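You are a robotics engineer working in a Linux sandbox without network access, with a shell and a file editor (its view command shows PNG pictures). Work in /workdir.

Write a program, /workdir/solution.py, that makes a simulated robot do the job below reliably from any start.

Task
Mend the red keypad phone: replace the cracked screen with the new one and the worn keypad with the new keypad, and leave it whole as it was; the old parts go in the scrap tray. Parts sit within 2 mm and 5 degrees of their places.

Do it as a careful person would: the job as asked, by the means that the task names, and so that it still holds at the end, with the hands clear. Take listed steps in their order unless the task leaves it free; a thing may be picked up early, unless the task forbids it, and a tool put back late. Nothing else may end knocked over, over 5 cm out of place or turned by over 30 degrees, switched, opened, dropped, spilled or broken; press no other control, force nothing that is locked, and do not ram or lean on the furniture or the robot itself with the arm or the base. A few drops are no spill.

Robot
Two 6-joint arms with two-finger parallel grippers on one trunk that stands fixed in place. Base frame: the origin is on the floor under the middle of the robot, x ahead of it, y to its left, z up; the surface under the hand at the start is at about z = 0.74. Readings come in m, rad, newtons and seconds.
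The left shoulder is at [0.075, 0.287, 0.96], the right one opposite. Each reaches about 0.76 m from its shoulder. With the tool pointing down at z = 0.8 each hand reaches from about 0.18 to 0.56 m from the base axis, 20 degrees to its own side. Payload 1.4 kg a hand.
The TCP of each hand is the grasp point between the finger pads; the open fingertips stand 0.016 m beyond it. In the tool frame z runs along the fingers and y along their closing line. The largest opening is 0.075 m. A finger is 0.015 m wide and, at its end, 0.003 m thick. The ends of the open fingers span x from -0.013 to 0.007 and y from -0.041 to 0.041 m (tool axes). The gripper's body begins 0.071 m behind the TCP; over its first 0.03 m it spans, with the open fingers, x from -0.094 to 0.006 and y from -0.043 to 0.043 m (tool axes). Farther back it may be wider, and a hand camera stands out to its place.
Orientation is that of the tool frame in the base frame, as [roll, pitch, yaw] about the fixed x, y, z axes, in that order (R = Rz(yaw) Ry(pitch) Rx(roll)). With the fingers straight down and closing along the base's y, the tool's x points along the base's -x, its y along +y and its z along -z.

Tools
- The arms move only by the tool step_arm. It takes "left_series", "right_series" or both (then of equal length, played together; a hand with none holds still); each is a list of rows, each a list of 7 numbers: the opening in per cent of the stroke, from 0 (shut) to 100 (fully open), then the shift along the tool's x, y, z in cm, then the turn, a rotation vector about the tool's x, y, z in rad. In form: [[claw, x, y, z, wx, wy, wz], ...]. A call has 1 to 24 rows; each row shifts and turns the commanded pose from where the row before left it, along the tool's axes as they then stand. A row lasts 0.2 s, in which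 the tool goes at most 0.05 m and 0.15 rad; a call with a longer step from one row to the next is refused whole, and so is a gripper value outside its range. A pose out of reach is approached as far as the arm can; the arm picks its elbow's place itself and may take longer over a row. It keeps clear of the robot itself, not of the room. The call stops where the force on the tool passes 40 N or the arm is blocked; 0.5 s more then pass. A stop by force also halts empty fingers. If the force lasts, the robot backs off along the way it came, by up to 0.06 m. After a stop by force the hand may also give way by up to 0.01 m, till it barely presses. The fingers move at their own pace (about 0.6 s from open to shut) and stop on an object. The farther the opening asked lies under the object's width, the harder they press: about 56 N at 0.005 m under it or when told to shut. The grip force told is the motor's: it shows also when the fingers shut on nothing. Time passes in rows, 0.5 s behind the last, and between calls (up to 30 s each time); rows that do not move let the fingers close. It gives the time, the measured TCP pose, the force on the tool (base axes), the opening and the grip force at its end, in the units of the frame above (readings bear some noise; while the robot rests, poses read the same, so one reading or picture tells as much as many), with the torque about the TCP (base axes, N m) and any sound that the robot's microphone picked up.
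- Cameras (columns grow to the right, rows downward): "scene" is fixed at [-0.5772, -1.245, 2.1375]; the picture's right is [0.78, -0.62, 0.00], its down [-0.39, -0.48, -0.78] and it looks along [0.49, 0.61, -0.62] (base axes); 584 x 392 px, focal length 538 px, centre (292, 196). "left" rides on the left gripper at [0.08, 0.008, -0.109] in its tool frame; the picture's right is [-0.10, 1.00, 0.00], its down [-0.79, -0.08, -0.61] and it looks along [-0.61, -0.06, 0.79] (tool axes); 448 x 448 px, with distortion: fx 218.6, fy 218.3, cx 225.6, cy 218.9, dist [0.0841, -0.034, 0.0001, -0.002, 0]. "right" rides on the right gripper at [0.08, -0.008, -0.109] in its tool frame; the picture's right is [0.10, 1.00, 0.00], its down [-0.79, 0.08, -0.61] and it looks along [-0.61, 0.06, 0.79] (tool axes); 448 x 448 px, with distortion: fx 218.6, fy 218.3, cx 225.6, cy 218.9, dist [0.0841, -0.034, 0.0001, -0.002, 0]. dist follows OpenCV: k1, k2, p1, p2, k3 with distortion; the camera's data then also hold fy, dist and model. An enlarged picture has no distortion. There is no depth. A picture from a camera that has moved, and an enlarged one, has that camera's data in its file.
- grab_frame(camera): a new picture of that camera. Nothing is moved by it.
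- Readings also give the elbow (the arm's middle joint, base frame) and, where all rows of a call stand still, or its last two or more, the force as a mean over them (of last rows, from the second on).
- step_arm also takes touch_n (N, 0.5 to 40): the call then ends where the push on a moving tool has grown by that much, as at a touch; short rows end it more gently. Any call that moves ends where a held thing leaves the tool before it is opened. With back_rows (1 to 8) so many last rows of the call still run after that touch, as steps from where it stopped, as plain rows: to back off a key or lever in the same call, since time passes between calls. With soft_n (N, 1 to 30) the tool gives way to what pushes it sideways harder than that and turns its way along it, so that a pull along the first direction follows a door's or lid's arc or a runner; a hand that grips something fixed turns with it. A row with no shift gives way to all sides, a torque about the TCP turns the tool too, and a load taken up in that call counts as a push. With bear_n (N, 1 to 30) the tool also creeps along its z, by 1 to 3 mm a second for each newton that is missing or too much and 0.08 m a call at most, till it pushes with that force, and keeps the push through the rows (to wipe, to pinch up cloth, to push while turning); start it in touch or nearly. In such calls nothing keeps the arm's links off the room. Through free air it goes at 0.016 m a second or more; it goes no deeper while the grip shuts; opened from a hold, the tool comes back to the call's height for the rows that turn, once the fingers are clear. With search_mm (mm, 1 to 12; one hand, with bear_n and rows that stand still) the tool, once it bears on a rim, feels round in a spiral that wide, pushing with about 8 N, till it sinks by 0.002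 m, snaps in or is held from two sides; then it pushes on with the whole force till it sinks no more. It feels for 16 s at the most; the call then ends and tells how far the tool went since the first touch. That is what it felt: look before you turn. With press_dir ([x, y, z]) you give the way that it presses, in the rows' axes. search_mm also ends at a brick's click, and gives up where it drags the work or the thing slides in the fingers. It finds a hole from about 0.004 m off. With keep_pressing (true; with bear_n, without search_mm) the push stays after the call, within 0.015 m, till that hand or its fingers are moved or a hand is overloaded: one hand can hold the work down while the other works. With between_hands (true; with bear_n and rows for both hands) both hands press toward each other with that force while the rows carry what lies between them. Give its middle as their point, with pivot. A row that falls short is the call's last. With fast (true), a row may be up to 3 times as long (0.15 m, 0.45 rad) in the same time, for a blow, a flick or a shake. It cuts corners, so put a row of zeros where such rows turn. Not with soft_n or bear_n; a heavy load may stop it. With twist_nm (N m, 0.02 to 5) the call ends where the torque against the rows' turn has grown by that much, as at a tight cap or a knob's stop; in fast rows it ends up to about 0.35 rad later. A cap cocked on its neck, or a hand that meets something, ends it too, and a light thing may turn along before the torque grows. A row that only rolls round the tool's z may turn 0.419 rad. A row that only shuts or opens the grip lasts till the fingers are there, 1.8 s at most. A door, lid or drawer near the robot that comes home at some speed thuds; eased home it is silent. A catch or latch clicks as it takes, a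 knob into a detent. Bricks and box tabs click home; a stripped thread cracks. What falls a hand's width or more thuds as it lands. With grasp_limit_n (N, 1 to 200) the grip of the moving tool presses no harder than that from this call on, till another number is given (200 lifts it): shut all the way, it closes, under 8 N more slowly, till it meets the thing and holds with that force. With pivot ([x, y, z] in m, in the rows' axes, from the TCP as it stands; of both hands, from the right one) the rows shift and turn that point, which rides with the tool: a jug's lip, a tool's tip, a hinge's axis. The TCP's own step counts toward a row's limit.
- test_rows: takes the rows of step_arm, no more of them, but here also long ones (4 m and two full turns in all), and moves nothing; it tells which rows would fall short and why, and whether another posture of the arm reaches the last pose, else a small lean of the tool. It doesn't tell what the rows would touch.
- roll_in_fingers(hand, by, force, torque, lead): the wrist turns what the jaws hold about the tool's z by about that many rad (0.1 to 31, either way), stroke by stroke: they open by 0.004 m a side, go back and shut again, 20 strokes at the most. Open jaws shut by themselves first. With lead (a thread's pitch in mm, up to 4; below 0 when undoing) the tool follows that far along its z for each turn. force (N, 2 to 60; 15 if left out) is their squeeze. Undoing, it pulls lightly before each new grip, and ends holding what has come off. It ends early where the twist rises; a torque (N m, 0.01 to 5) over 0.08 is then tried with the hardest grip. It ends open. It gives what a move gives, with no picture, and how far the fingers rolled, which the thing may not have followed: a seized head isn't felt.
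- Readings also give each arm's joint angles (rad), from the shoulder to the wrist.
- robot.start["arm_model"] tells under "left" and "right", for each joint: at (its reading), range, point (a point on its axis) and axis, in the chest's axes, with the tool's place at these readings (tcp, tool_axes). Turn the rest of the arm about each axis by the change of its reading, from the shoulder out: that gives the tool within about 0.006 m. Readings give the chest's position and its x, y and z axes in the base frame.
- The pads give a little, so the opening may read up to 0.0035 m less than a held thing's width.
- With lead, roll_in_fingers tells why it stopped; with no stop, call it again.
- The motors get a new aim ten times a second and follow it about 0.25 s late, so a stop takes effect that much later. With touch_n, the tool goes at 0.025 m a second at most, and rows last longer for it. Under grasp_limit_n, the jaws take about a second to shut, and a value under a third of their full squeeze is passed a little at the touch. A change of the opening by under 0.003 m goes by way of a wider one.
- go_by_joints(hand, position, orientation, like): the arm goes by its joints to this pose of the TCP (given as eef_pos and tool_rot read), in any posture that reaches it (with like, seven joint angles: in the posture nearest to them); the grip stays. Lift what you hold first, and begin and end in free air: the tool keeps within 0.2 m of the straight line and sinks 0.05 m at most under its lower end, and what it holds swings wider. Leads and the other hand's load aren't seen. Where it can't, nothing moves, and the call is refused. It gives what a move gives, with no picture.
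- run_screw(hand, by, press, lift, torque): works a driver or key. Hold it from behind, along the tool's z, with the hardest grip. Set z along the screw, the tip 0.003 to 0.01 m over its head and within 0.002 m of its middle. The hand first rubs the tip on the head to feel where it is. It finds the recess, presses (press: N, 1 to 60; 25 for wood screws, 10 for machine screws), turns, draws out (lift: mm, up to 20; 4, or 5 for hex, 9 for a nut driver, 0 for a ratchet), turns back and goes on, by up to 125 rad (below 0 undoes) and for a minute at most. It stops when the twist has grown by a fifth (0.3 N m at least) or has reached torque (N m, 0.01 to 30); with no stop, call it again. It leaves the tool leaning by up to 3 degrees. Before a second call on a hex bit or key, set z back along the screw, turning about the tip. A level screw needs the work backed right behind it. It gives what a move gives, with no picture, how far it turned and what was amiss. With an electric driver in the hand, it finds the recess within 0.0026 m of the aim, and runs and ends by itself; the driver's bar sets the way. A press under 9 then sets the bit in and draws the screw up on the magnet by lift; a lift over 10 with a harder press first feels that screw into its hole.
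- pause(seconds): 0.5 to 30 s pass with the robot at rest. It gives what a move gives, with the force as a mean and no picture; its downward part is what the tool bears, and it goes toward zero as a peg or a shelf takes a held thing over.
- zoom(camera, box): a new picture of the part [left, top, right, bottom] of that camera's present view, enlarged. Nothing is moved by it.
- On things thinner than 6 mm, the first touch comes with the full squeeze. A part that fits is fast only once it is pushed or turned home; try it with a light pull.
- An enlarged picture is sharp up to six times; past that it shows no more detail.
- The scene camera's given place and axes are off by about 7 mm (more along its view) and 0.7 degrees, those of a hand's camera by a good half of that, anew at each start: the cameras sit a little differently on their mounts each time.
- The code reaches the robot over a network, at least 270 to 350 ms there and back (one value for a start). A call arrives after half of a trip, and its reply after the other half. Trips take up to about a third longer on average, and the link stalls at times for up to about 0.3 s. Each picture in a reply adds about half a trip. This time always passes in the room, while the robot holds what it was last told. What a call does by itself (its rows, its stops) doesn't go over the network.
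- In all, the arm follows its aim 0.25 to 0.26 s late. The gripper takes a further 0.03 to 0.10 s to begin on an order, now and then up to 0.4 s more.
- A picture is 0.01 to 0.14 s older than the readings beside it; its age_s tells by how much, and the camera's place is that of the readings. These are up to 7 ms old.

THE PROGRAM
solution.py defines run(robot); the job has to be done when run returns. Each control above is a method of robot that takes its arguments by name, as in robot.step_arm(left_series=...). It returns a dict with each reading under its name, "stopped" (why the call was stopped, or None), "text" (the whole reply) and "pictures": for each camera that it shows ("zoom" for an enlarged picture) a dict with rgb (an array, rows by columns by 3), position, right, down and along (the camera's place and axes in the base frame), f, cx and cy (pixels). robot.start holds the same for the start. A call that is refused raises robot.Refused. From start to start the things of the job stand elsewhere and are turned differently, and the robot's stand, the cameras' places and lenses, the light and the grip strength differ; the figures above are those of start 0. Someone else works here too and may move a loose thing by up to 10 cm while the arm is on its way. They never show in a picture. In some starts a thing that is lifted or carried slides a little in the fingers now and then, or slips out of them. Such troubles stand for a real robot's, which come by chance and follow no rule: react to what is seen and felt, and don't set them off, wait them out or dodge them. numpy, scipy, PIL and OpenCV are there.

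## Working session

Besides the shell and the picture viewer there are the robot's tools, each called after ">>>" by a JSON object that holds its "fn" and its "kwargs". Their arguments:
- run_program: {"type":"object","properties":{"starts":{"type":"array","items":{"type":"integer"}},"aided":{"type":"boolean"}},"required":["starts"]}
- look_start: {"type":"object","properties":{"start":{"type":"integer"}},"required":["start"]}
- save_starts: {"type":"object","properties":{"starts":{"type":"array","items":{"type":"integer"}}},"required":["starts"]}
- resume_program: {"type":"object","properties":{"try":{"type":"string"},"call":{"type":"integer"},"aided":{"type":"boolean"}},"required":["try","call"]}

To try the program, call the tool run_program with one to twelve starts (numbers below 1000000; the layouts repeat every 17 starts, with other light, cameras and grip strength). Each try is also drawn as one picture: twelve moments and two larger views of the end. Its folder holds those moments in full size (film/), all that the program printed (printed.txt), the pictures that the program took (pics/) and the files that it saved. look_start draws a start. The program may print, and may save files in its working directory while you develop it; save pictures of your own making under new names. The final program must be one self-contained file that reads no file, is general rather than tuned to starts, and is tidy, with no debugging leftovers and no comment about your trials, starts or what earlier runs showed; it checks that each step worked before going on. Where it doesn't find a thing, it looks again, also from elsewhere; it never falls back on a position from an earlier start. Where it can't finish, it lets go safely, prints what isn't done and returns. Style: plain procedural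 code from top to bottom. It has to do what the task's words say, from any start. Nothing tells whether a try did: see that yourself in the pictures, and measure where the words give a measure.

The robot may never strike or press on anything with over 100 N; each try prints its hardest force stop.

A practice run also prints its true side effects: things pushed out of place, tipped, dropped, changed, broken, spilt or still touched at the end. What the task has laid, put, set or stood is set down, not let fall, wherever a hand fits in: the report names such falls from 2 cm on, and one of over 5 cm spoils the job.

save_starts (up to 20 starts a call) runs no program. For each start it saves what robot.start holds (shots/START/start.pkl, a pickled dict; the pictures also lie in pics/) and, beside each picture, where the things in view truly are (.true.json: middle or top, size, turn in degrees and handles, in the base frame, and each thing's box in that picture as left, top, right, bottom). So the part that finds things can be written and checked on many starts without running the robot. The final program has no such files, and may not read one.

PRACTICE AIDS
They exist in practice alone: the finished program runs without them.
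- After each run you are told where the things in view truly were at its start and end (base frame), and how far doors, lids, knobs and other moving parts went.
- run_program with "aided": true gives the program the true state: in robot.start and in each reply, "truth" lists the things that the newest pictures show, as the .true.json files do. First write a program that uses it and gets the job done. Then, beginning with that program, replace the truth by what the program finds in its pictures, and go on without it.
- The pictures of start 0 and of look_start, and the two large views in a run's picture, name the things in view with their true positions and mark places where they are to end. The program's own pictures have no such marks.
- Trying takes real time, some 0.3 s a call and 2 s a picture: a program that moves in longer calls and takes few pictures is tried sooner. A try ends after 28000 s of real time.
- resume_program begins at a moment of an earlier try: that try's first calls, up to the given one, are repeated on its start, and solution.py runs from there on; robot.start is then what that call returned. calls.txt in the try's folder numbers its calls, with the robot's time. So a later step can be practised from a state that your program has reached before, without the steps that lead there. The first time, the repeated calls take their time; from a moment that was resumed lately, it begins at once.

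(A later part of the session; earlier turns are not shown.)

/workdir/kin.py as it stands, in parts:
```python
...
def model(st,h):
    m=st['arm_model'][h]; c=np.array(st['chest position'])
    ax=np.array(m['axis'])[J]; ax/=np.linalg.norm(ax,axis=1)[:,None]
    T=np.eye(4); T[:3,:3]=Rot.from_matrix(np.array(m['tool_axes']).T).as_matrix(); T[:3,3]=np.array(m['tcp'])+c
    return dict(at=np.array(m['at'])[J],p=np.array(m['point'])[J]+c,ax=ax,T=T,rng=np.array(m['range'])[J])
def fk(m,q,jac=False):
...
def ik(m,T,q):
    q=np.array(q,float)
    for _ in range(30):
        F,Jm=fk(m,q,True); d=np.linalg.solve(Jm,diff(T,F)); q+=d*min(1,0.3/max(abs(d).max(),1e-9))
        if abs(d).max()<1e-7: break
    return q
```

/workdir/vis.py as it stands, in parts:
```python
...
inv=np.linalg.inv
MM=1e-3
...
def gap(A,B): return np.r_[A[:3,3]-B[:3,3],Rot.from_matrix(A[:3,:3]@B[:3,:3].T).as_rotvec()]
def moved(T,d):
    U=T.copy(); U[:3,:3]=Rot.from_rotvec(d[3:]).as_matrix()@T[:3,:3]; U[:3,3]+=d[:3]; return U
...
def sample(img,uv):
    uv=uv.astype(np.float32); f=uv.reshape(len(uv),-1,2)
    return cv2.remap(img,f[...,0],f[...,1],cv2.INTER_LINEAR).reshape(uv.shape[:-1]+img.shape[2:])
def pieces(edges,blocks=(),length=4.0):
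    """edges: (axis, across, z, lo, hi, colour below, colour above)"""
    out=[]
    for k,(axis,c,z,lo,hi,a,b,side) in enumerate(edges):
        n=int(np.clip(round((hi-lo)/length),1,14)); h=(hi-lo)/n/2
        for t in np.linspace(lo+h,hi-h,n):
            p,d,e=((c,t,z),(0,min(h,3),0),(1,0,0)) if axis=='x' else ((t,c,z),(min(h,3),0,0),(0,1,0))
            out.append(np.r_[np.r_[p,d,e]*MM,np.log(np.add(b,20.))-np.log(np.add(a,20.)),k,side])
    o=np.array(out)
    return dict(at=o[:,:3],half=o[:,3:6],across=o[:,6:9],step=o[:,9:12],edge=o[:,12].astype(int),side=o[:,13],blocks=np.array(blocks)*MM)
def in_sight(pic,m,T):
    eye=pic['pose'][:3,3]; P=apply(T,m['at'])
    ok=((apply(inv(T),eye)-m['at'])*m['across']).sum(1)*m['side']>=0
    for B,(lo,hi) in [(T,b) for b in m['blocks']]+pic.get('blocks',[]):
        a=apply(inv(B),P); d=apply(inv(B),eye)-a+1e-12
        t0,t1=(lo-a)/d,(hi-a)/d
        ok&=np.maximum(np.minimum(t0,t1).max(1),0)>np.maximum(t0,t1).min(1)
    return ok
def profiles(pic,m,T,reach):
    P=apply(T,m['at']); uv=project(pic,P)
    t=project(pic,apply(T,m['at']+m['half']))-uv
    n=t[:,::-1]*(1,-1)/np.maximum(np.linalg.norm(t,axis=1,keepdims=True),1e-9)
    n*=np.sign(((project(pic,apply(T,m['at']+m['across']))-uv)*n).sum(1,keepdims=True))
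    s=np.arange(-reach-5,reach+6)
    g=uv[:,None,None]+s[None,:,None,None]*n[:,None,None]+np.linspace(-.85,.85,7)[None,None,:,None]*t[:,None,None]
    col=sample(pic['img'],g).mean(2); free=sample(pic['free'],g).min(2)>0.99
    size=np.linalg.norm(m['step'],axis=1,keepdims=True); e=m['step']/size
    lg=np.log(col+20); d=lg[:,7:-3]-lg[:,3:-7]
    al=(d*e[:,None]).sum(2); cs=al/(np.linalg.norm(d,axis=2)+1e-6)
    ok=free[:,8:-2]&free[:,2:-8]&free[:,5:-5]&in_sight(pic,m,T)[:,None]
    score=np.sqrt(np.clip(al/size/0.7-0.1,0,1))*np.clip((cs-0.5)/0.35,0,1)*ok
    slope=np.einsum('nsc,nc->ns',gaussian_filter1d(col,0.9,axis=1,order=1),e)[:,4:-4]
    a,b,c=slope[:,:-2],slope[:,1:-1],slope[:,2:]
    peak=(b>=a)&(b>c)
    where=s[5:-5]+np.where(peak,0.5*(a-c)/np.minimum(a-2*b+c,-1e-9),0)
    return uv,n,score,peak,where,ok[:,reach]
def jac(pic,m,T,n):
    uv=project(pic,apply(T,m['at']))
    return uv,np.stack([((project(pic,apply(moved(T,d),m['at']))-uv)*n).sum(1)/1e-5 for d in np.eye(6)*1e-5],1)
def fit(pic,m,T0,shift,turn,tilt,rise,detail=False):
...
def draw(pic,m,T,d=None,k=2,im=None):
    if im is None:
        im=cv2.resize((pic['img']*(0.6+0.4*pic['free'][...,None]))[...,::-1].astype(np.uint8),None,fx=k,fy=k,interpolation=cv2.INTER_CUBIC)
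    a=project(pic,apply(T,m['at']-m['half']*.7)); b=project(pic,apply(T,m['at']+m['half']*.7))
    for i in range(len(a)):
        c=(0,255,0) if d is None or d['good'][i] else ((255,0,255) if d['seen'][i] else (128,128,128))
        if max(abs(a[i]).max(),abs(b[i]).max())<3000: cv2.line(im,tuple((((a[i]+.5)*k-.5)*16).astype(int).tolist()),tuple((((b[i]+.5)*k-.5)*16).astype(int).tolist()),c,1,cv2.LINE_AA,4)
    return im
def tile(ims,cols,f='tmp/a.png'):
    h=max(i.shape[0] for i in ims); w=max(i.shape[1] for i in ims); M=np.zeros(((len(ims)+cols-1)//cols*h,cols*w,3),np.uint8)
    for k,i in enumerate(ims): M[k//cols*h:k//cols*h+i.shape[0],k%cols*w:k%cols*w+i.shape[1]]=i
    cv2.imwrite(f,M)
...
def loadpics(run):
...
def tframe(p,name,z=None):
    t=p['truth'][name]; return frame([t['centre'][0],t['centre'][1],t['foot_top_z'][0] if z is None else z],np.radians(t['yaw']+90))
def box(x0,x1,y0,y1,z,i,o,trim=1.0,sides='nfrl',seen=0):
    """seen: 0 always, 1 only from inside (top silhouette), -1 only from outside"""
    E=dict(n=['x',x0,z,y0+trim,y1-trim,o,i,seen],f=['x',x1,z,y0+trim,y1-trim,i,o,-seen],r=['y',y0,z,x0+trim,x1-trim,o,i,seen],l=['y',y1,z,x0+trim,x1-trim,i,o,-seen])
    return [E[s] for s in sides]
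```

View /workdir/tmp/a.png

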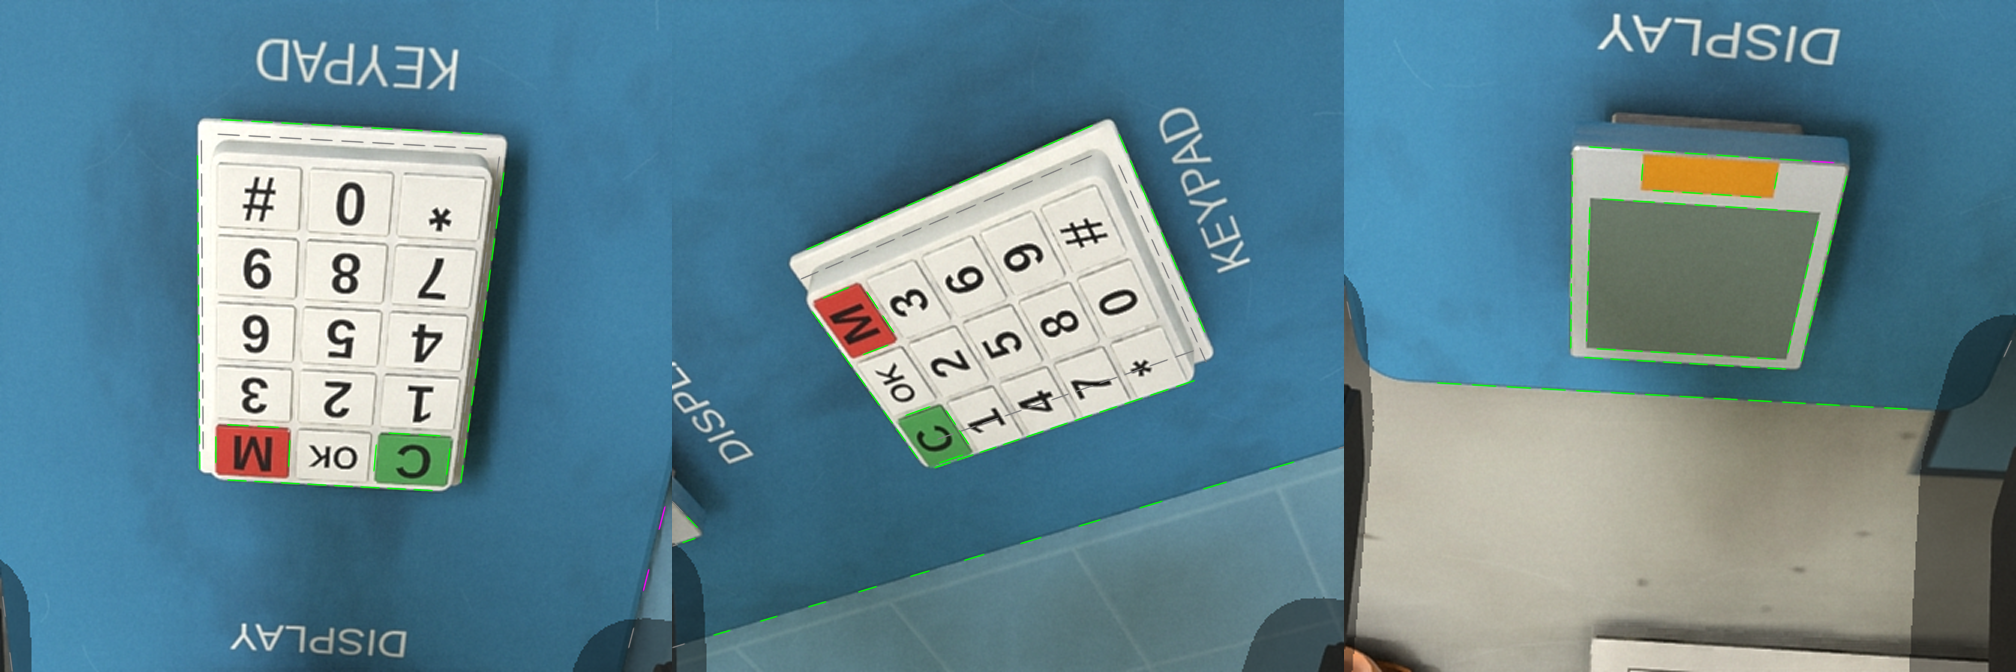

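```bash
cd /workdir; python3 - <<'E'
s=open('vis.py').read()
a=s.index("def pieces("); b=s.index("def in_sight")
s=s[:a]+'''def pieces(edges,blocks=(),length=4.0,counts=None):
    out=[]
    for k,(p,q,outward,inner,outer,side) in enumerate(edges):
        p,q=np.array(p,float),np.array(q,float); size=np.linalg.norm(q-p)
        n=int(np.clip(round(size/length),1,14)) if counts is None else counts[k]
        for t in (np.arange(n)+0.5)/n:
            out.append(np.r_[np.r_[p+t*(q-p),(q-p)*min(0.5/n,3/size),outward]*MM,np.log(np.add(outer,20.)/np.add(inner,20.)),k,side])
    o=np.array(out)
    return dict(at=o[:,:3],half=o[:,3:6],across=o[:,6:9],step=o[:,9:12],edge=o[:,12].astype(int),side=o[:,13],blocks=np.array(blocks)*MM)
'''+s[b:]
s=s.replace("*m['side']>=0","*m['side']<=0")
s=s.replace("""    for B,(lo,hi) in [(T,b) for b in m['blocks']]+pic.get('blocks',[]):""","""    for B,(lo,hi) in [(T,b) for b in m['blocks']]+pic.get('blocks',[]):
        start=np.where((m['side']!=0)&(B is T),-1,0)""").replace("max(1),0)>","max(1),start)>")
s=s[:s.index("def box(")]+'''def box(x0,x1,y0,y1,z,i,o,trim=1.0,sides='nfrl',seen=0):
    """seen: 0 always, 1 only from inside (top silhouette), -1 only from outside"""
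    E=dict(n=((x0,y0+trim,z),(x0,y1-trim,z),(-1,0,0)),f=((x1,y0+trim,z),(x1,y1-trim,z),(1,0,0)),r=((x0+trim,y0,z),(x1-trim,y0,z),(0,-1,0)),l=((x0+trim,y1,z),(x1-trim,y1,z),(0,1,0)))
    return [E[s]+(i,o,seen) for s in sides]
'''
open('vis.py','w').write(s)
E
cat > ba.py <<'E'
from vis import *
import pickle
np.set_printoptions(precision=2,suppress=True,linewidth=200)
def groups(pics):
    G=[]
    for p in pics:
        if G and G[-1][0]['read'] is p['read'] and G[-1][0]['hand']==p['hand']: G[-1].append(p)
        else: G.append([p])
    return G
def adjust(make,P,G,Ts,fixed=(),sigs=(1.0,0.8,0.5,0.5,0.3,0.3,0.2),blocks=(),sd=2.0,report=True,prior=None):
    """make(P,pic)->edges; Ts[g] pose per group; sigs in mm; prior=(T0s,sd6)"""
    P=dict(P); P0=dict(P); names=[k for k in P if k not in fixed]; Ts=list(Ts); k=len(names)
    for sg in sigs:
      for rep in range(3):
        N=k+6*len(G); H=np.zeros((N,N)); b=np.zeros(N); stat=[]; cache={}
        for g,grp in enumerate(G):
            for p in grp:
                key=p.get('key')
                if key not in cache:
                    m=pieces(make(P,p),blocks); c=np.bincount(m['edge'])
                    cache[key]=m,np.stack([pieces(make({**P,n:P[n]+1},p),counts=c)['at']-m['at'] for n in names],-1)
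                m,D=cache[key]
                T=Ts[g]; px=p['f']/np.linalg.norm(T[:3,3]-p['pose'][:3,3])*MM; sig=max(sg*px,0.6)
                uv,n,score,peak,where,seen=profiles(p,m,T,int(3*sig)+2)
                like=score*peak*np.exp(-0.5*(where/(1.5*sig))**2); i=like.argmax(1); rows=np.arange(len(i)); r=where[rows,i]; w=like[rows,i]/(1+(r/sig)**2)/sig**2
                _,Jp=jac(p,m,T,n)
                A=np.zeros((len(r),N)); A[:,:k]=np.einsum('nc,nck->nk',Jp[:,:3]@T[:3,:3],D); A[:,k+6*g:k+6*g+6]=Jp
                H+=A.T@(A*w[:,None]); b+=A.T@(w*r)
                c0=sample(p['img'],(uv+n*(r[:,None]-2.5))[:,None])[:,0]; c1=sample(p['img'],(uv+n*(r[:,None]+2.5))[:,None])[:,0]
                stat.append(np.c_[m['edge'],seen,like[rows,i]>0.2,r/px,c0,c1])
            if prior:
                s=slice(k+6*g,k+6*g+6); H[s,s]+=np.diag(1/prior[1]**2); b[s]-=gap(Ts[g],prior[0][g])/prior[1]**2
        H[:k,:k]+=np.eye(k)/sd**2; b[:k]-=np.array([P[n]-P0[n] for n in names])/sd**2; H[k:,k:]+=np.eye(N-k)*1e3
        d=np.linalg.solve(H,b)
        for j,n in enumerate(names): P[n]+=d[j]
        Ts=[moved(T,d[k+6*g:k+6*g+6]) for g,T in enumerate(Ts)]
    s=np.sqrt(np.diag(inv(H)))
    print(', '.join(f"{n}={P[n]:.2f}"+(f"({s[j]:.2f})" if s[j]>0.15 else '') for j,n in enumerate(names)))
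    if report:
        S=np.vstack(stat)
        for j,e in enumerate(make(P,p)):
            a=S[(S[:,0]==j)&(S[:,1]>0)]; g=a[a[:,2]>0]; c=(np.add(e[0],e[1])/2).round(1)
            if len(g): print(c,f"n{len(a)} ok{len(g)/len(a):.2f} m{g[:,3].mean():.2f} s{g[:,3].std():.2f}",np.median(g[:,4:],0).astype(int))
            else: print(c,'none',len(a))
    return P,Ts
E
cat > t6.py <<'E'
from ba import *
import kin
FI=(50,50,50);BG=(120,140,150)
def make(P,p):
    g=type('P',(),P); E=[]
    for s in (1,-1):
        v=lambda x,y,z:(x,s*(p['key']/2+y),z)
        E+=[(v(5.6,g.a,14),v(5.6,g.b,-9),(0,s,0),FI,BG,0),(v(5.6,g.c,-14),v(5.6,g.d,-45),(0,s,0),FI,BG,0),
            (v(-6.5,g.e,g.ez),v(-36.5,g.f,g.fz),(0,-s,0),FI,BG,0),(v(4,g.h,15.7),v(-4,g.e,15.7),(0,-s,0),FI,BG,0),
            (v(5.7,0.3,g.tz),v(5.7,1.3,g.tz),(0.86,0,0.5),FI,BG,0)]
    return E
P=dict(a=2.4,b=6.5,c=8,d=21,e=-0.4,f=0.6,ez=14.7,fz=-15.3,h=-0.4,tz=15.0)
G={}
for r in ('005_start0','005_start2','004_start13'):
    for p in loadpics(r):
        o=p['read'][p['hand']+'_opening']
        if o<0.03: continue
        g=G.setdefault((r,p['hand']),[])
        if o>0.07 and len(g)>8 and p['tag']!='fing': continue
        p['pose']=g[0]['pose'] if g else inv(p['tool'])@p['pose']; p['key']=75 if o>0.074 else round(o*1e3,1); p['free'][:]=1; g.append(p)
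G=list(G.values()); Ts=[]
for g in G:
    c=[fit(p,pieces(make(P,p)),np.eye(4),0.008,0.01,0.01,0.005) for p in g]; Ts.append(max(c,key=lambda x:x[1])[0])
P,Ts=adjust(make,P,G,Ts,('tz',),sigs=(2,1.5,1,0.6,0.4,0.3,0.2,0.2),prior=([np.eye(4)]*len(G),np.array([.004,.004,.004,.005,.005,.005])))
for T in Ts: print(gap(T,np.eye(4))*1e3)
ims=[]
for g,T in list(zip(G,Ts))[:3]:
    p=g[-1]; m=pieces(make(P,p)); ims.append(draw(p,m,T,fit(p,m,T,0.001,0.01,0.01,0.001,True)[2],1.5))
tile(ims,3)
E
python3 t6.py
```

```text
a=2.92, b=6.91, c=8.39, d=21.26, e=-0.12, f=1.00, ez=15.99(0.32), fz=-18.81(0.50), h=0.00
[ 5.6 42.4  2.5] n301 ok0.88 m-0.00 s0.05 [ 49  50  50  91 120 131]
[  5.6  52.3 -29.5] n301 ok0.94 m-0.00 s0.05 [ 48  51  51 108 126 128]
[-21.5  37.9  -1.4] n503 ok0.90 m0.00 s0.12 [ 58  59  60 118 143 148]
[ 0.  37.4 15.7] n106 ok0.62 m-0.02 s0.08 [ 59  60  60  94 128 141]
[ 5.7 38.3 15. ] n53 ok0.75 m0.01 s0.09 [ 50  49  50  88 116 124]
[  5.6 -42.4   2.5] n281 ok0.94 m-0.03 s0.07 [ 50  52  52 119 154 172]
[  5.6 -52.3 -29.5] n277 ok0.94 m-0.00 s0.07 [ 53  54  54 134 159 170]
[-21.5 -37.9  -1.4] n481 ok0.91 m-0.01 s0.13 [ 51  52  50 129 151 159]
[  0.  -37.4  15.7] n100 ok0.87 m-0.02 s0.05 [ 54  51  50 115 143 163]
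[  5.7 -38.3  15. ] n49 ok0.82 m-0.00 s0.07 [ 50  51  51 113 144 163]
[ 3.7006 -0.3798  4.6095 12.5621 18.1078  1.2784]
[ -5.7449  -2.1125   0.9091  -0.4253 -10.2943   6.0663]
[ 2.3443  0.3368 -3.1615  0.3753 -5.4734 -5.7033]
[ 1.4285 -2.5763  5.3082  2.7691  4.2482  1.3887]
[-2.0237  3.4608 -0.0466  1.3774 -4.412  -4.8362]
```

View /workdir/tmp/a.png

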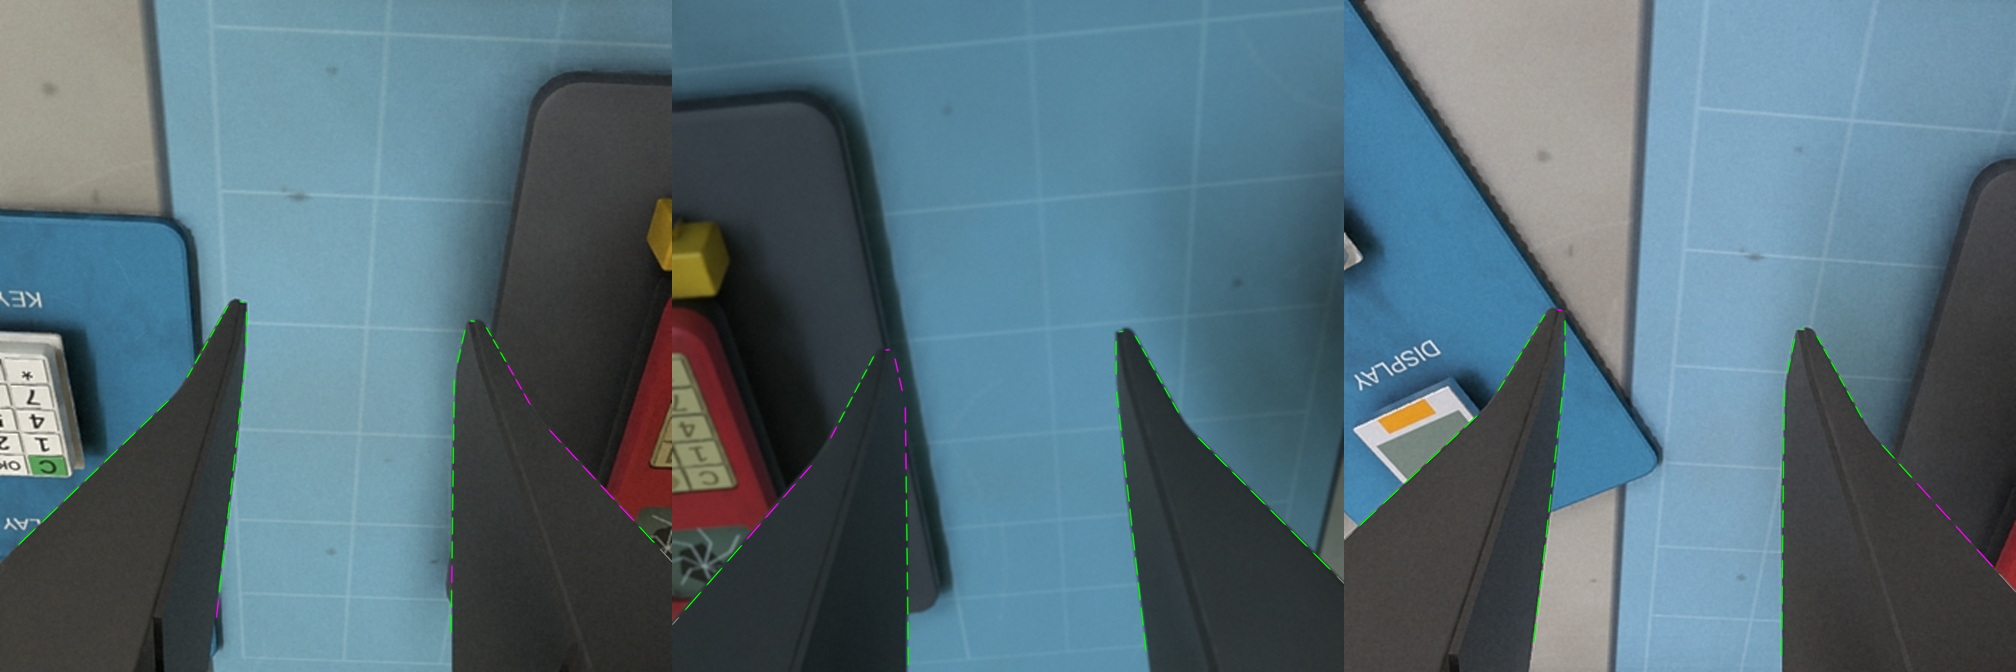

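```bash
cd /workdir
python3 - <<'E'
from kin import *
for run,h in (('003_start0','right'),('005_start0','right'),('005_start0','left'),('005_start2','left')):
    L=pickle.load(open(f'runs/{run}/log.pkl','rb')); m=model(L[0][2],h); A=[];B=[]
    for n,kw,r,e in L[1:]:
        if n=='step_arm' and h+'_series' in kw:
            q=np.array(r[h+'_joint angles'])[J]; A.append(q-ik(m,e[h],q)); B.append(fk(m,q,True)[1].T@np.r_[r[h+'_wrist_force'],r[h+'_moment']])
    A=np.array(A);B=np.array(B); F=[np.polyfit(A[:,i],B[:,i],1) for i in range(6)]
    print(run,h,np.array(F).T.round(2).tolist(),np.array([np.std(B[:,i]-np.polyval(F[i],A[:,i])) for i in range(6)]).round(2)); print('   ',(np.percentile(A,[8,92],axis=0)*1e3).round().tolist())
E
cat > t7.py <<'E'
from ba import *
BL=(45,120,165);TAB=(165,163,155);WH=(215,215,210);GL=(115,138,120);OR=(250,160,25);RK=(190,50,45);GK=(70,155,75);SI=(195,198,203)
def make(P,p=None):
    g=type('P',(),P); kc=-40; sc=48
    return (box(-g.px+g.d,g.px+g.d,-g.py,g.py,g.pz,BL,TAB,12,seen=1)
     +box(kc-g.fx,kc+g.fx,-g.fy,g.fy,g.fz,WH,BL,2,'nrl',1)+box(kc-g.fx,kc+g.fx,-g.fy,g.fy,g.fz0,WH,BL,2,'nrl',-1)+box(kc-g.kx,kc+g.kx,-g.ky,g.ky,g.kz,WH,BL,2,'frl',1)
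     +box(g.r0,g.r1,-g.ry1,-g.ry0,g.rz,RK,WH,1,'nrl')+box(g.r0,g.r1,g.ry0,g.ry1,g.rz,GK,WH,1,'nrl')
     +box(sc-g.sx,sc+g.sx,-g.sy,g.sy,g.sz,SI,BL,1.5,seen=1)+box(g.g0,g.g1,-g.gy,g.gy,g.gz,GL,SI,1)+box(g.o0,g.o1,-g.oy,g.oy,g.gz,OR,SI,1,'frl'))
P=dict(d=0,px=95,py=55,pz=4.1,fx=24.5,fy=19.8,fz=16.5,fz0=13,kx=21.8,ky=17.3,kz=20.8,r0=-26.5,r1=-18.5,ry0=6.2,ry1=17,rz=20.8,sx=21,sy=17.9,sz=17.9,g0=35.6,g1=66.5,gy=15.5,gz=18,o0=27.5,o1=33.6,oy=8.8)
BK=[((-64,-19.4,13.4),(-16,19.4,16)),((-61.4,-16.9,14),(-18.6,16.9,20.5))]
m=pieces(make(P),BK); G=[];Ts=[]
for g in groups([p for r in ('005_start0','005_start2') for p in loadpics(r) if p['tag'] in('new keypad','new screen')]):
    p=g[0]; T0=tframe(p,'spares board'); T,q=fit(p,m,T0,0.02,0.1,0.08,0.02); T,q=fit(p,m,T,0.005,0.05,0.08,0.02)
    for p in g: G.append([p]); Ts.append(T)
P,Ts=adjust(make,P,G,Ts,("px","gz","r1","o0"),blocks=BK,report=False)
TR=(190,65,35)
def mt(P,p=None):
    g=type('P',(),P); return box(-g.x,g.x,-g.y,g.y,g.z,TR,TAB,15,seen=1)+box(-g.x0,g.x0,-g.y0,g.y0,g.z0,TR,TAB,15,seen=-1)
P=dict(x=85,y=70,z=24,x0=85,y0=70,z0=1); G=[];Ts=[]
for p in [p for r in ('005_start0','005_start2') for p in loadpics(r) if p['tag']=='tray']:
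    T,q=fit(p,pieces(mt(P)),tframe(p,'scrap tray'),0.02,0.1,0.08,0.02); G.append([p]); Ts.append(T)
P,Ts=adjust(mt,P,G,Ts,('x','z'))
m=pieces(mt(P)); tile([draw(G[g][0],m,Ts[g],fit(G[g][0],m,Ts[g],0.001,0.01,0.01,0.001,True)[2],1) for g in (0,1,5,6)],4)
E
python3 t7.py
```

```text
003_start0 right [[7.94, -26.75, 87.1, -74.84, -4.7, 15.14], [-0.07, 0.24, -0.93, -0.43, -0.09, 0.06]] [0.33 0.89 0.57 0.54 0.1  0.16]
    [[-8.0, -37.0, -12.0, -28.0, -19.0, -14.0], [3.0, 40.0, 36.0, 18.0, -16.0, 5.0]]
005_start0 right [[36.01, -15.87, 64.59, -12.83, -0.82, 0.44], [0.1, 0.37, -0.04, 0.69, 0.01, -0.11]] [0.28 0.29 0.91 1.11 0.12 0.2 ]
    [[-12.0, -42.0, -9.0, -34.0, -31.0, -22.0], [9.0, 31.0, 36.0, 22.0, 23.0, 31.0]]
005_start0 left [[30.25, -15.82, 78.92, -7.83, -3.24, 5.32], [0.02, 0.27, -0.28, -0.17, 0.01, 0.03]] [0.33 0.35 0.55 1.11 0.13 0.08]
    [[-9.0, -26.0, -16.0, -40.0, -27.0, -32.0], [8.0, 32.0, 30.0, 42.0, 28.0, 39.0]]
005_start2 left [[25.32, -18.75, 87.49, -25.66, -2.86, 5.73], [-0.01, 0.29, -0.05, -0.19, 0.04, 0.02]] [0.27 0.24 0.57 1.17 0.07 0.1 ]
    [[-10.0, -29.0, -17.0, -30.0, -24.0, -32.0], [8.0, 36.0, 28.0, 28.0, 25.0, 35.0]]
d=-0.36(0.72), py=55.02, pz=4.31, fx=24.38(0.71), fy=19.39, fz=18.63, fz0=11.75, kx=23.32(0.71), ky=19.34, kz=18.73, r0=-26.66(0.71), ry0=6.26, ry1=16.93, rz=20.70, sx=20.60(0.71), sy=17.88, sz=17.96, g0=35.40(0.70), g1=66.26(0.71), gy=15.49, o1=33.33(0.70), oy=8.78
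y=71.47(0.29), x0=86.86(1.20), y0=68.43(0.77), z0=0.48(1.78)
[-85.   0.  24.] n64 ok0.86 m-0.01 s0.12 [ 97  38  21 158  99  88]
[85.  0. 24.] n79 ok0.94 m-0.01 s0.17 [163  69  52 124 115 107]
[  0.  -71.5  24. ] n52 ok1.00 m0.01 s0.14 [110  35  19 120 128 145]
[ 0.  71.5 24. ] n73 ok0.71 m-0.01 s0.23 [103  56  37  87  88  78]
[-86.9   0.    0.5] n33 ok0.76 m0.01 s0.14 [111  53  36 150  78  71]
[86.9  0.   0.5] none 0
[  0.  -68.4   0.5] n20 ok1.00 m-0.02 s0.10 [ 65  27  14 146  71  52]
[ 0.  68.4  0.5] n26 ok0.96 m0.03 s0.30 [25 24 20 44 44 36]
```

View /workdir/tmp/a.png

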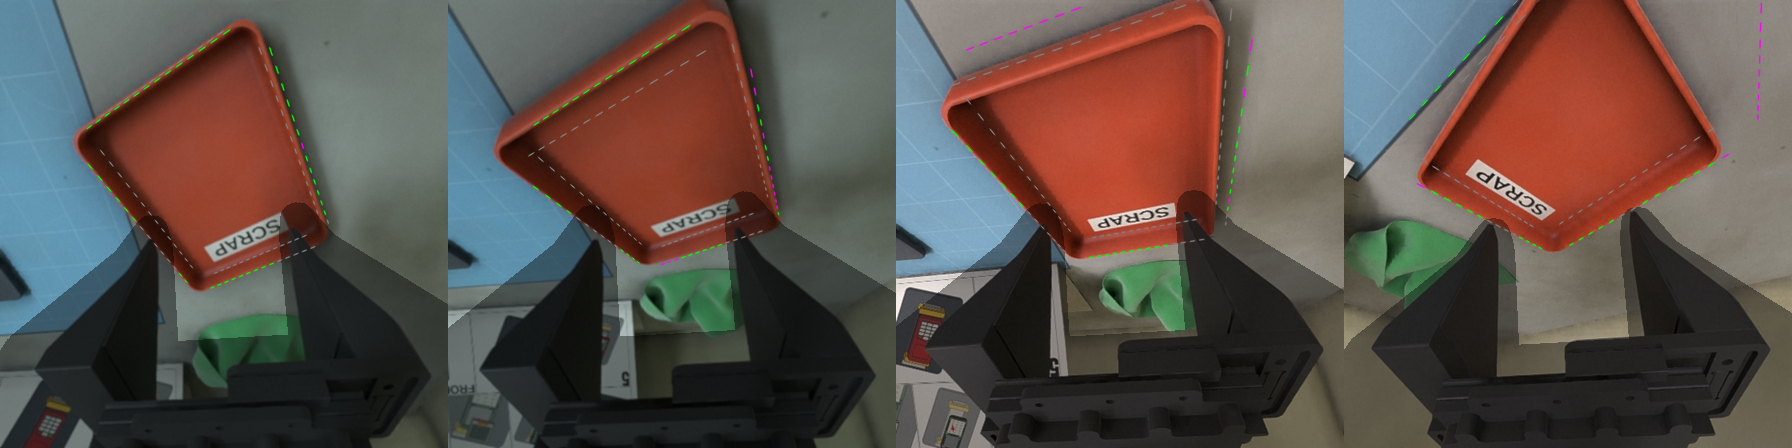

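```bash
cd /workdir; python3 - <<'E'
s=open('vis.py').read()
s=s.replace("length=4.0,counts=None):","length=4.0,counts=None,grey=0.4):").replace("blocks=np.array(blocks)*MM)","blocks=np.array(blocks)*MM,mix=np.eye(3)-(1-grey)/3)")
s=s.replace("""size=np.linalg.norm(m['step'],axis=1,keepdims=True); e=m['step']/size
    lg=np.log(col+20)""","""step=m['step']@m['mix']; size=np.linalg.norm(step,axis=1,keepdims=True); e=step/size
    lg=np.log(col+20)@m['mix']""").replace("order=1),e)","order=1),e@m['mix'])")
open('vis.py','w').write(s)
E
cat > t8.py <<'E'
from ba import *
import kin,time
np.set_printoptions(precision=2)
MAT=(95,135,155);PL=(68,70,74);YE=(175,138,38);RED=(150,42,46);TAN=(175,157,110);DK=(35,34,34);GL=(80,88,78);WH=(200,195,185)
E=(box(-95,95,-60,60,8.8,PL,MAT,12,seen=1)+box(-68.45,-56.35,-26.08,26.08,25.55,YE,PL,1.5,'frl',1)+box(56.35,68.45,-26.08,26.08,25.55,YE,PL,1.5,'frl',1)
     +box(-55.65,55.65,-23.95,23.95,28.8,RED,DK,10,'nfrl',-1)+box(-47.78,-2.86,-17.9,17.9,36.6,TAN,(120,42,40),2,seen=1)+box(11.85,44.05,-16.5,16.5,37,GL,RED,2,seen=-1)
     +box(77.85,89,-25.15,25.15,10.05,WH,PL,1))
m=pieces(E)
for run in ('003_start0',):
    T=None;out=[]
    for p in loadpics(run):
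        p['blocks']=[]
        T0=tframe(p,'phone vice'); t=time.time()
        if T is None: T,q=fit(p,m,T0,0.02,0.1,0.08,0.02)
        p['blocks']=[(T.copy(),np.array([(-55,-23,20),(55,23,28)])*MM)]
        T,q=fit(p,m,T,0.005,0.03,0.03,0.005); T,q,d=fit(p,m,T,0.002,0.03,0.03,0.005,True)
        print(p['i'],round(q,2),gap(T,T0)*1e3,'lag',(gap(p['tool'],p['cmd'])*1e3).round(0),round(time.time()-t,2))
    print(d['sd']*1e3)
E
python3 t8.py; python3 t7.py | sed -n 2p
```

```text
5 0.75 [-0.63  1.21 -5.96 -3.33 17.4  44.42] lag [ 1.  0.  7. 32. -9. 11.] 0.19
8 0.76 [-1.93  1.32 -2.56 19.96 31.38 41.41] lag [  1.   3.   9.  34. -12.   9.] 0.1
11 0.76 [-0.8   0.17 -2.63 20.02 30.82 39.18] lag [ -0.   4.  10.  34. -14.   8.] 0.11
14 0.76 [-0.51 -0.27 -2.08 21.73 32.2  37.31] lag [ -0.   5.   9.  35. -16.   6.] 0.1
17 0.75 [-0.72  0.75 -2.34 23.29 29.29 39.2 ] lag [ 1.  5.  7. 30. -9.  6.] 0.11
20 0.78 [ 0.6   1.61 -5.57  0.72 14.39 43.02] lag [-3. -0. -1.  5. 23. 10.] 0.1
23 0.8 [ 0.13  2.44 -4.86  1.7  14.42 43.57] lag [ -4.  -4. -10. -11.  42.   6.] 0.11
26 0.8 [ 0.16  2.67 -4.83  2.66 14.29 44.05] lag [ -4.  -6. -14. -16.  49.   4.] 0.1
29 0.8 [-0.09  2.99 -4.85  3.23 14.69 44.03] lag [ -3.  -6. -15. -18.  50.   2.] 0.11
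32 0.8 [-0.03  2.65 -5.1   1.93 15.93 43.68] lag [ -7.  -5. -14. -16.  49.   4.] 0.11
35 0.8 [ 0.33  0.96 -5.24 -1.05 17.23 42.98] lag [-5. -1. -8.  2. 26.  2.] 0.1
38 0.79 [-0.31  0.98 -5.54 -3.27 17.44 44.22] lag [ 0. -0. -1. 20.  3.  4.] 0.1
41 0.7 [-1.04  1.5  -4.61  5.21 22.88 43.28] lag [  4.   0.   9.  34. -14.   4.] 0.09
44 0.74 [-2.37  1.79 -1.75 23.75 33.53 41.53] lag [  4.   0.  10.  35. -16.   4.] 0.1
47 0.74 [-1.87  1.96 -1.79 24.99 31.68 41.41] lag [  4.   4.  10.  35. -16.   4.] 0.1
50 0.81 [ 1.37  1.09 -5.51  0.36 14.75 42.4 ] lag [-2.  2.  1. 11. 14.  2.] 0.1
53 0.8 [ 2.18  0.36 -5.2   1.22 14.7  39.79] lag [-5.  1. -4. -2. 28. -2.] 0.09
56 0.8 [ 2.42  0.31 -4.97  3.32 14.67 39.3 ] lag [ -8.   2. -11. -13.  42.  -1.] 0.1
59 0.81 [ 2.04  0.5  -5.02  3.19 15.1  39.33] lag [ -9.   2. -15. -18.  49.  -1.] 0.1
62 0.8 [ 1.72  0.61 -5.18  2.17 15.73 39.17] lag [ -9.  -2. -14. -18.  47.  -1.] 0.1
65 0.8 [ 0.43  1.27 -5.12  0.49 16.33 42.37] lag [-5. -1. -9. -2. 28.  2.] 0.09
68 0.79 [ 0.06  0.54 -5.02 -1.6  18.27 42.47] lag [ -2.   1. -10.   6.  19.   2.] 0.11
71 0.79 [-0.14  0.36 -5.05 -1.32 18.76 42.72] lag [ -3.   1. -11.   6.  20.   2.] 0.11
74 0.79 [-0.5   0.7  -4.96 -1.82 18.57 43.05] lag [ -2.   1. -10.   6.  20.   2.] 0.07
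77 0.79 [ 0.38  0.88 -5.13 -1.79 16.19 42.38] lag [-2.  1. -6.  8. 18.  2.] 0.07
80 0.79 [ 0.71  1.12 -5.3   0.18 14.89 42.43] lag [-2.  1. -2.  8. 16.  2.] 0.09
83 0.8 [ 0.73  1.62 -5.38  1.06 14.93 42.68] lag [-4. -0. -1. -1. 25.  2.] 0.1
86 0.8 [ 0.84  1.56 -5.44  1.02 15.03 42.43] lag [-5. -0. -1. -1. 25.  2.] 0.11
89 0.8 [ 1.03  1.5  -5.49  0.8  14.97 42.76] lag [-3.  0.  1.  4. 21.  2.] 0.11
92 0.8 [ 0.81  1.62 -5.27  0.74 15.13 42.87] lag [-3.  0. -3.  4. 21.  2.] 0.11
95 0.8 [ 0.71  1.01 -5.18 -0.12 16.33 42.23] lag [-3.  0. -7.  2. 21.  2.] 0.11
[0.06 0.1  0.15 3.16 1.6  1.18]
y=69.82(0.30), x0=83.58(1.14), y0=68.77(0.74), z0=2.43(1.73)
```

```bash
cd /workdir; sed -i "s/^        print(p\['i'\].*/        if p['i'] in (5,14,44): out.append(draw(p,m,T,d,1.5))/" t8.py; echo "tile(out,3)" >> t8.py; python3 t8.py
```

```text
[0.06 0.1  0.15 3.16 1.6  1.18]
```

View /workdir/tmp/a.png

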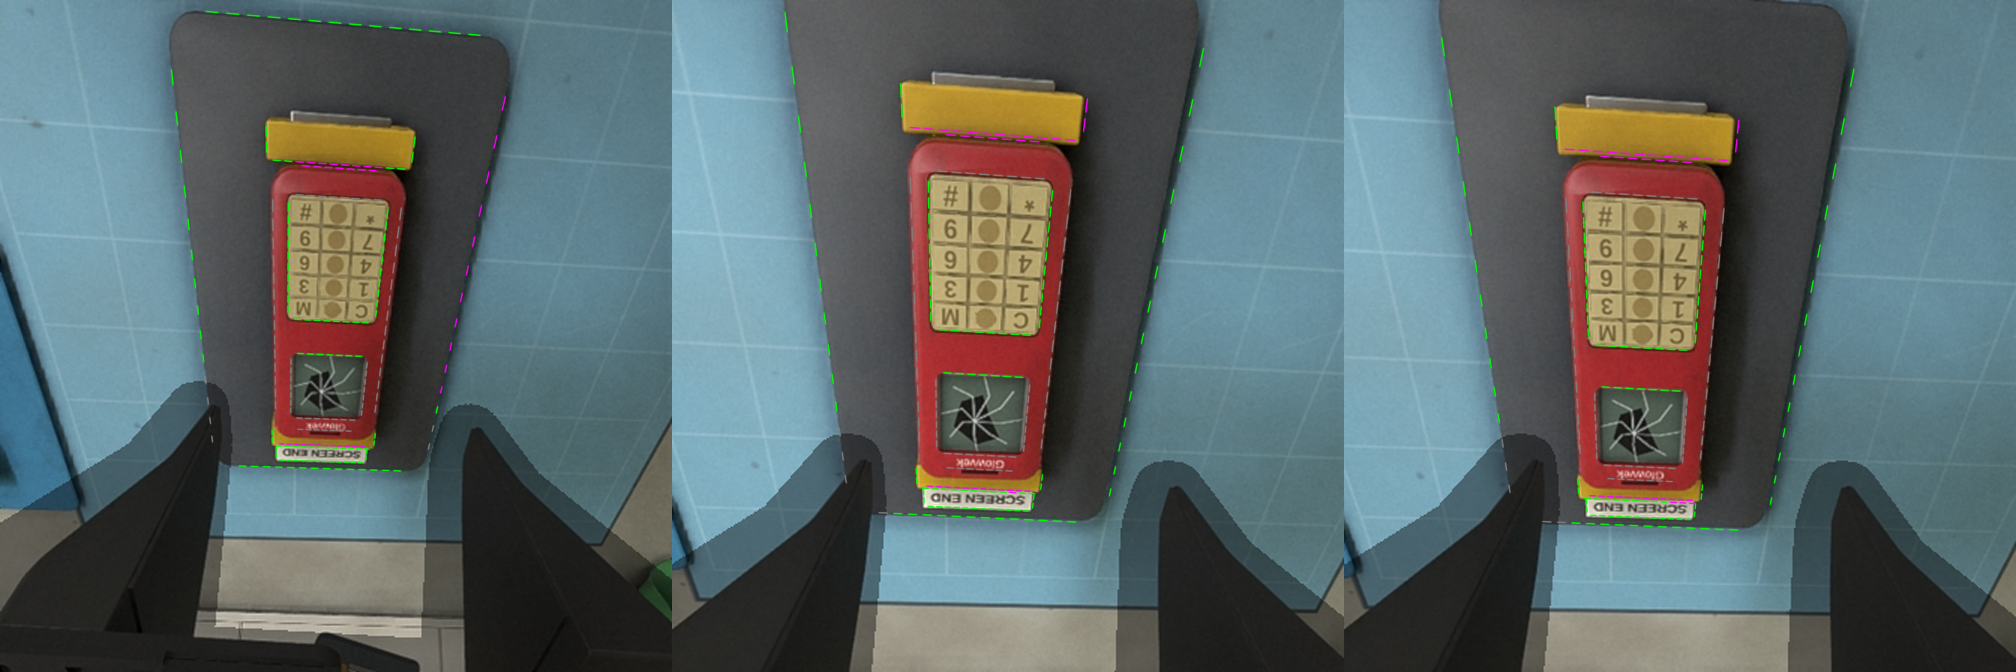

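```bash
cd /workdir
cat > t9.py <<'E'
from ba import *
MAT=(95,135,155);PL=(68,70,74);YE=(175,138,38);RED=(150,42,46);TAN=(175,157,110);DK=(35,34,34);GL=(80,88,78);WH=(200,195,185)
def make(P,p=None):
    g=type('P',(),P)
    E=(box(-95,95,-60,60,g.pz,PL,MAT,12,'fr',seen=1)+box(-g.j1,-g.j0,-g.jy,g.jy,g.jz,YE,PL,1.5,'frl',1)+box(g.j0,g.j1,-g.jy,g.jy,g.jz,YE,PL,1.5,'frl',1)
     +box(-g.cx,g.cx,-g.cy,g.cy,g.cz,RED,DK,10,'nfrl',-1)+box(-g.cx2,g.cx2,-g.cy2,g.cy2,g.cz2,RED,PL,10,'frl',1)+box(g.k0,g.k1,-g.ky,g.ky,g.kz,TAN,(120,42,40),2,seen=1)
     +box(g.k2,g.k1,-g.ky2,g.ky2,37,TAN,RED,2,'nrl',seen=-1)+box(g.w0,g.w1,-g.wy,g.wy,37,GL,RED,2,seen=-1)+box(g.w0,g.w2,-g.wy2,g.wy2,g.wz2,GL,RED,2,'frl',seen=1)
     +box(g.l0,g.l1,-g.ly,g.ly,g.lz,WH,PL,1))
    for s in (1,-1):
        E+=[((-g.jf,s*19.5,10),(-g.jf,s*25,10),(-1,0,0),YE,PL,-1),((-68.3,s*g.jv,12),(-68.3,s*g.jv,24),(0,s,0),YE,PL,1)]
    return E
P=dict(pz=8.8,j0=56.35,j1=68.45,jy=26.08,jz=25.55,cx=55.65,cy=23.95,cz=28.8,cx2=55,cy2=23.8,cz2=35.5,k0=-47.78,k1=-2.86,ky=17.9,kz=36.6,k2=-47.8,ky2=18,w0=11.85,w1=44.05,wy=16.5,w2=44,wy2=16.5,wz2=36,l0=77.85,l1=89,ly=25.15,lz=10.05,jf=68.5,jv=26)
m=pieces(make(P)); G=[];Ts=[]
for g in groups([p for r in ('005_start0','005_start2') for p in loadpics(r) if p['tag'] in('phone','app')]+loadpics('004_start13')[::6]):
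    p=g[0]; T,q=fit(p,m,tframe(p,'phone vice'),0.02,0.1,0.08,0.02)
    for p in g:
        p['blocks']=[(T.copy(),np.array([(-54,-22.5,20),(54,22.5,28)])*MM)]
        T,q=fit(p,m,T,0.004,0.05,0.08,0.02); G.append([p]); Ts.append(T)
P,Ts=adjust(make,P,G,Ts,())
E
python3 t9.py
```

```text
pz=8.75, j0=57.08, j1=67.82, jy=26.10, jz=25.74, cx=56.52, cy=24.01, cz=29.20, cx2=55.87, cy2=23.90, cz2=36.24, k0=-48.22, k1=-3.35, ky=18.10, kz=36.72, k2=-48.66, ky2=18.17, w0=11.45, w1=43.33, wy=16.32, w2=43.24, wy2=16.58, wz2=36.43, l0=77.45, l1=88.73, ly=25.21, lz=10.29, jf=68.31, jv=25.98
[95.   0.   8.8] n435 ok0.93 m-0.00 s0.11 [ 70  72  74  99 133 152]
[  0.  -60.    8.8] n484 ok1.00 m-0.01 s0.06 [ 87  90  93 101 135 153]
[-57.1   0.   25.7] n527 ok0.76 m-0.00 s0.12 [154 119  33  35  27  15]
[-62.5 -26.1  25.7] n55 ok1.00 m0.00 s0.05 [196 157  52  76  73  75]
[-62.5  26.1  25.7] n88 ok0.99 m0.02 s0.14 [181 143  40  49  46  45]
[67.8  0.  25.7] n430 ok0.55 m0.03 s0.19 [167 129  45  85  83  77]
[ 62.5 -26.1  25.7] n48 ok0.77 m0.12 s0.19 [193 146  57  75  73  78]
[62.5 26.1 25.7] n58 ok0.66 m-0.01 s0.11 [144 109  40  56  55  55]
[-56.5   0.   29.2] n323 ok0.95 m-0.02 s0.07 [124  45  33  37  28  16]
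[56.5  0.  29.2] none 14
[  0.  -24.   29.2] n318 ok0.99 m-0.03 s0.05 [139  45  52  43  41  41]
[ 0.  24.  29.2] n140 ok0.99 m0.04 s0.07 [72 26 28 18 17 17]
[55.9  0.  36.2] n264 ok0.61 m0.12 s0.27 [137  53  52 148 158 165]
[  0.  -23.9  36.2] n448 ok0.99 m0.05 s0.11 [170  58  59  68  68  70]
[ 0.  23.9 36.2] n594 ok1.00 m-0.03 s0.07 [131  45  44  47  45  42]
[-48.2   0.   36.7] n96 ok1.00 m0.01 s0.09 [178 161 115 143  53  51]
[-3.4  0.  36.7] n371 ok1.00 m0.01 s0.07 [159 142  99 133  48  46]
[-25.8 -18.1  36.7] n310 ok1.00 m-0.00 s0.08 [181 163 116 150  53  50]
[-25.8  18.1  36.7] n483 ok1.00 m0.02 s0.05 [159 142  99 125  45  41]
[-48.7   0.   37. ] n384 ok1.00 m0.02 s0.08 [159 142 101 151  46  46]
[-26.  -18.2  37. ] n290 ok1.00 m0.03 s0.08 [161 142  99 159  47  48]
[-26.   18.2  37. ] n110 ok0.69 m0.02 s0.12 [113 100  67 126  40  42]
[11.5  0.  37. ] n319 ok1.00 m-0.00 s0.06 [ 76  81  72 146  45  46]
[43.3  0.  37. ] n28 ok1.00 m-0.01 s0.03 [ 86  93  81 176  48  52]
[ 27.4 -16.3  37. ] n148 ok1.00 m-0.00 s0.09 [ 77  83  74 168  49  51]
[27.4 16.3 37. ] n84 ok1.00 m-0.01 s0.16 [ 78  87  83 132  45  47]
[43.2  0.  36.4] n261 ok0.77 m-0.06 s0.21 [ 70  68  62 148  51  51]
[ 27.3 -16.6  36.4] n156 ok0.86 m-0.01 s0.17 [ 70  67  60 167  53  54]
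[27.3 16.6 36.4] n251 ok0.96 m0.05 s0.17 [ 92  88  83 134  47  45]
[77.5  0.  10.3] n379 ok0.25 m0.01 s0.19 [190 182 170  62  60  55]
[88.7  0.  10.3] n379 ok0.87 m0.02 s0.07 [203 191 177  67  71  75]
[ 83.1 -25.2  10.3] n71 ok0.70 m-0.02 s0.16 [220 211 196  82  79  79]
[83.1 25.2 10.3] n64 ok0.72 m0.05 s0.08 [182 171 158  62  62  61]
[-68.3  22.2  10. ] n35 ok0.94 m0.07 s0.25 [95 79 29 35 36 36]
[-68.3  26.   18. ] n123 ok0.80 m-0.00 s0.08 [129 102  33  45  44  43]
[-68.3 -22.2  10. ] n35 ok0.91 m-0.06 s0.17 [110  88  29  61  61  63]
[-68.3 -26.   18. ] n79 ok0.85 m-0.00 s0.09 [126 100  32  74  76  76]
```

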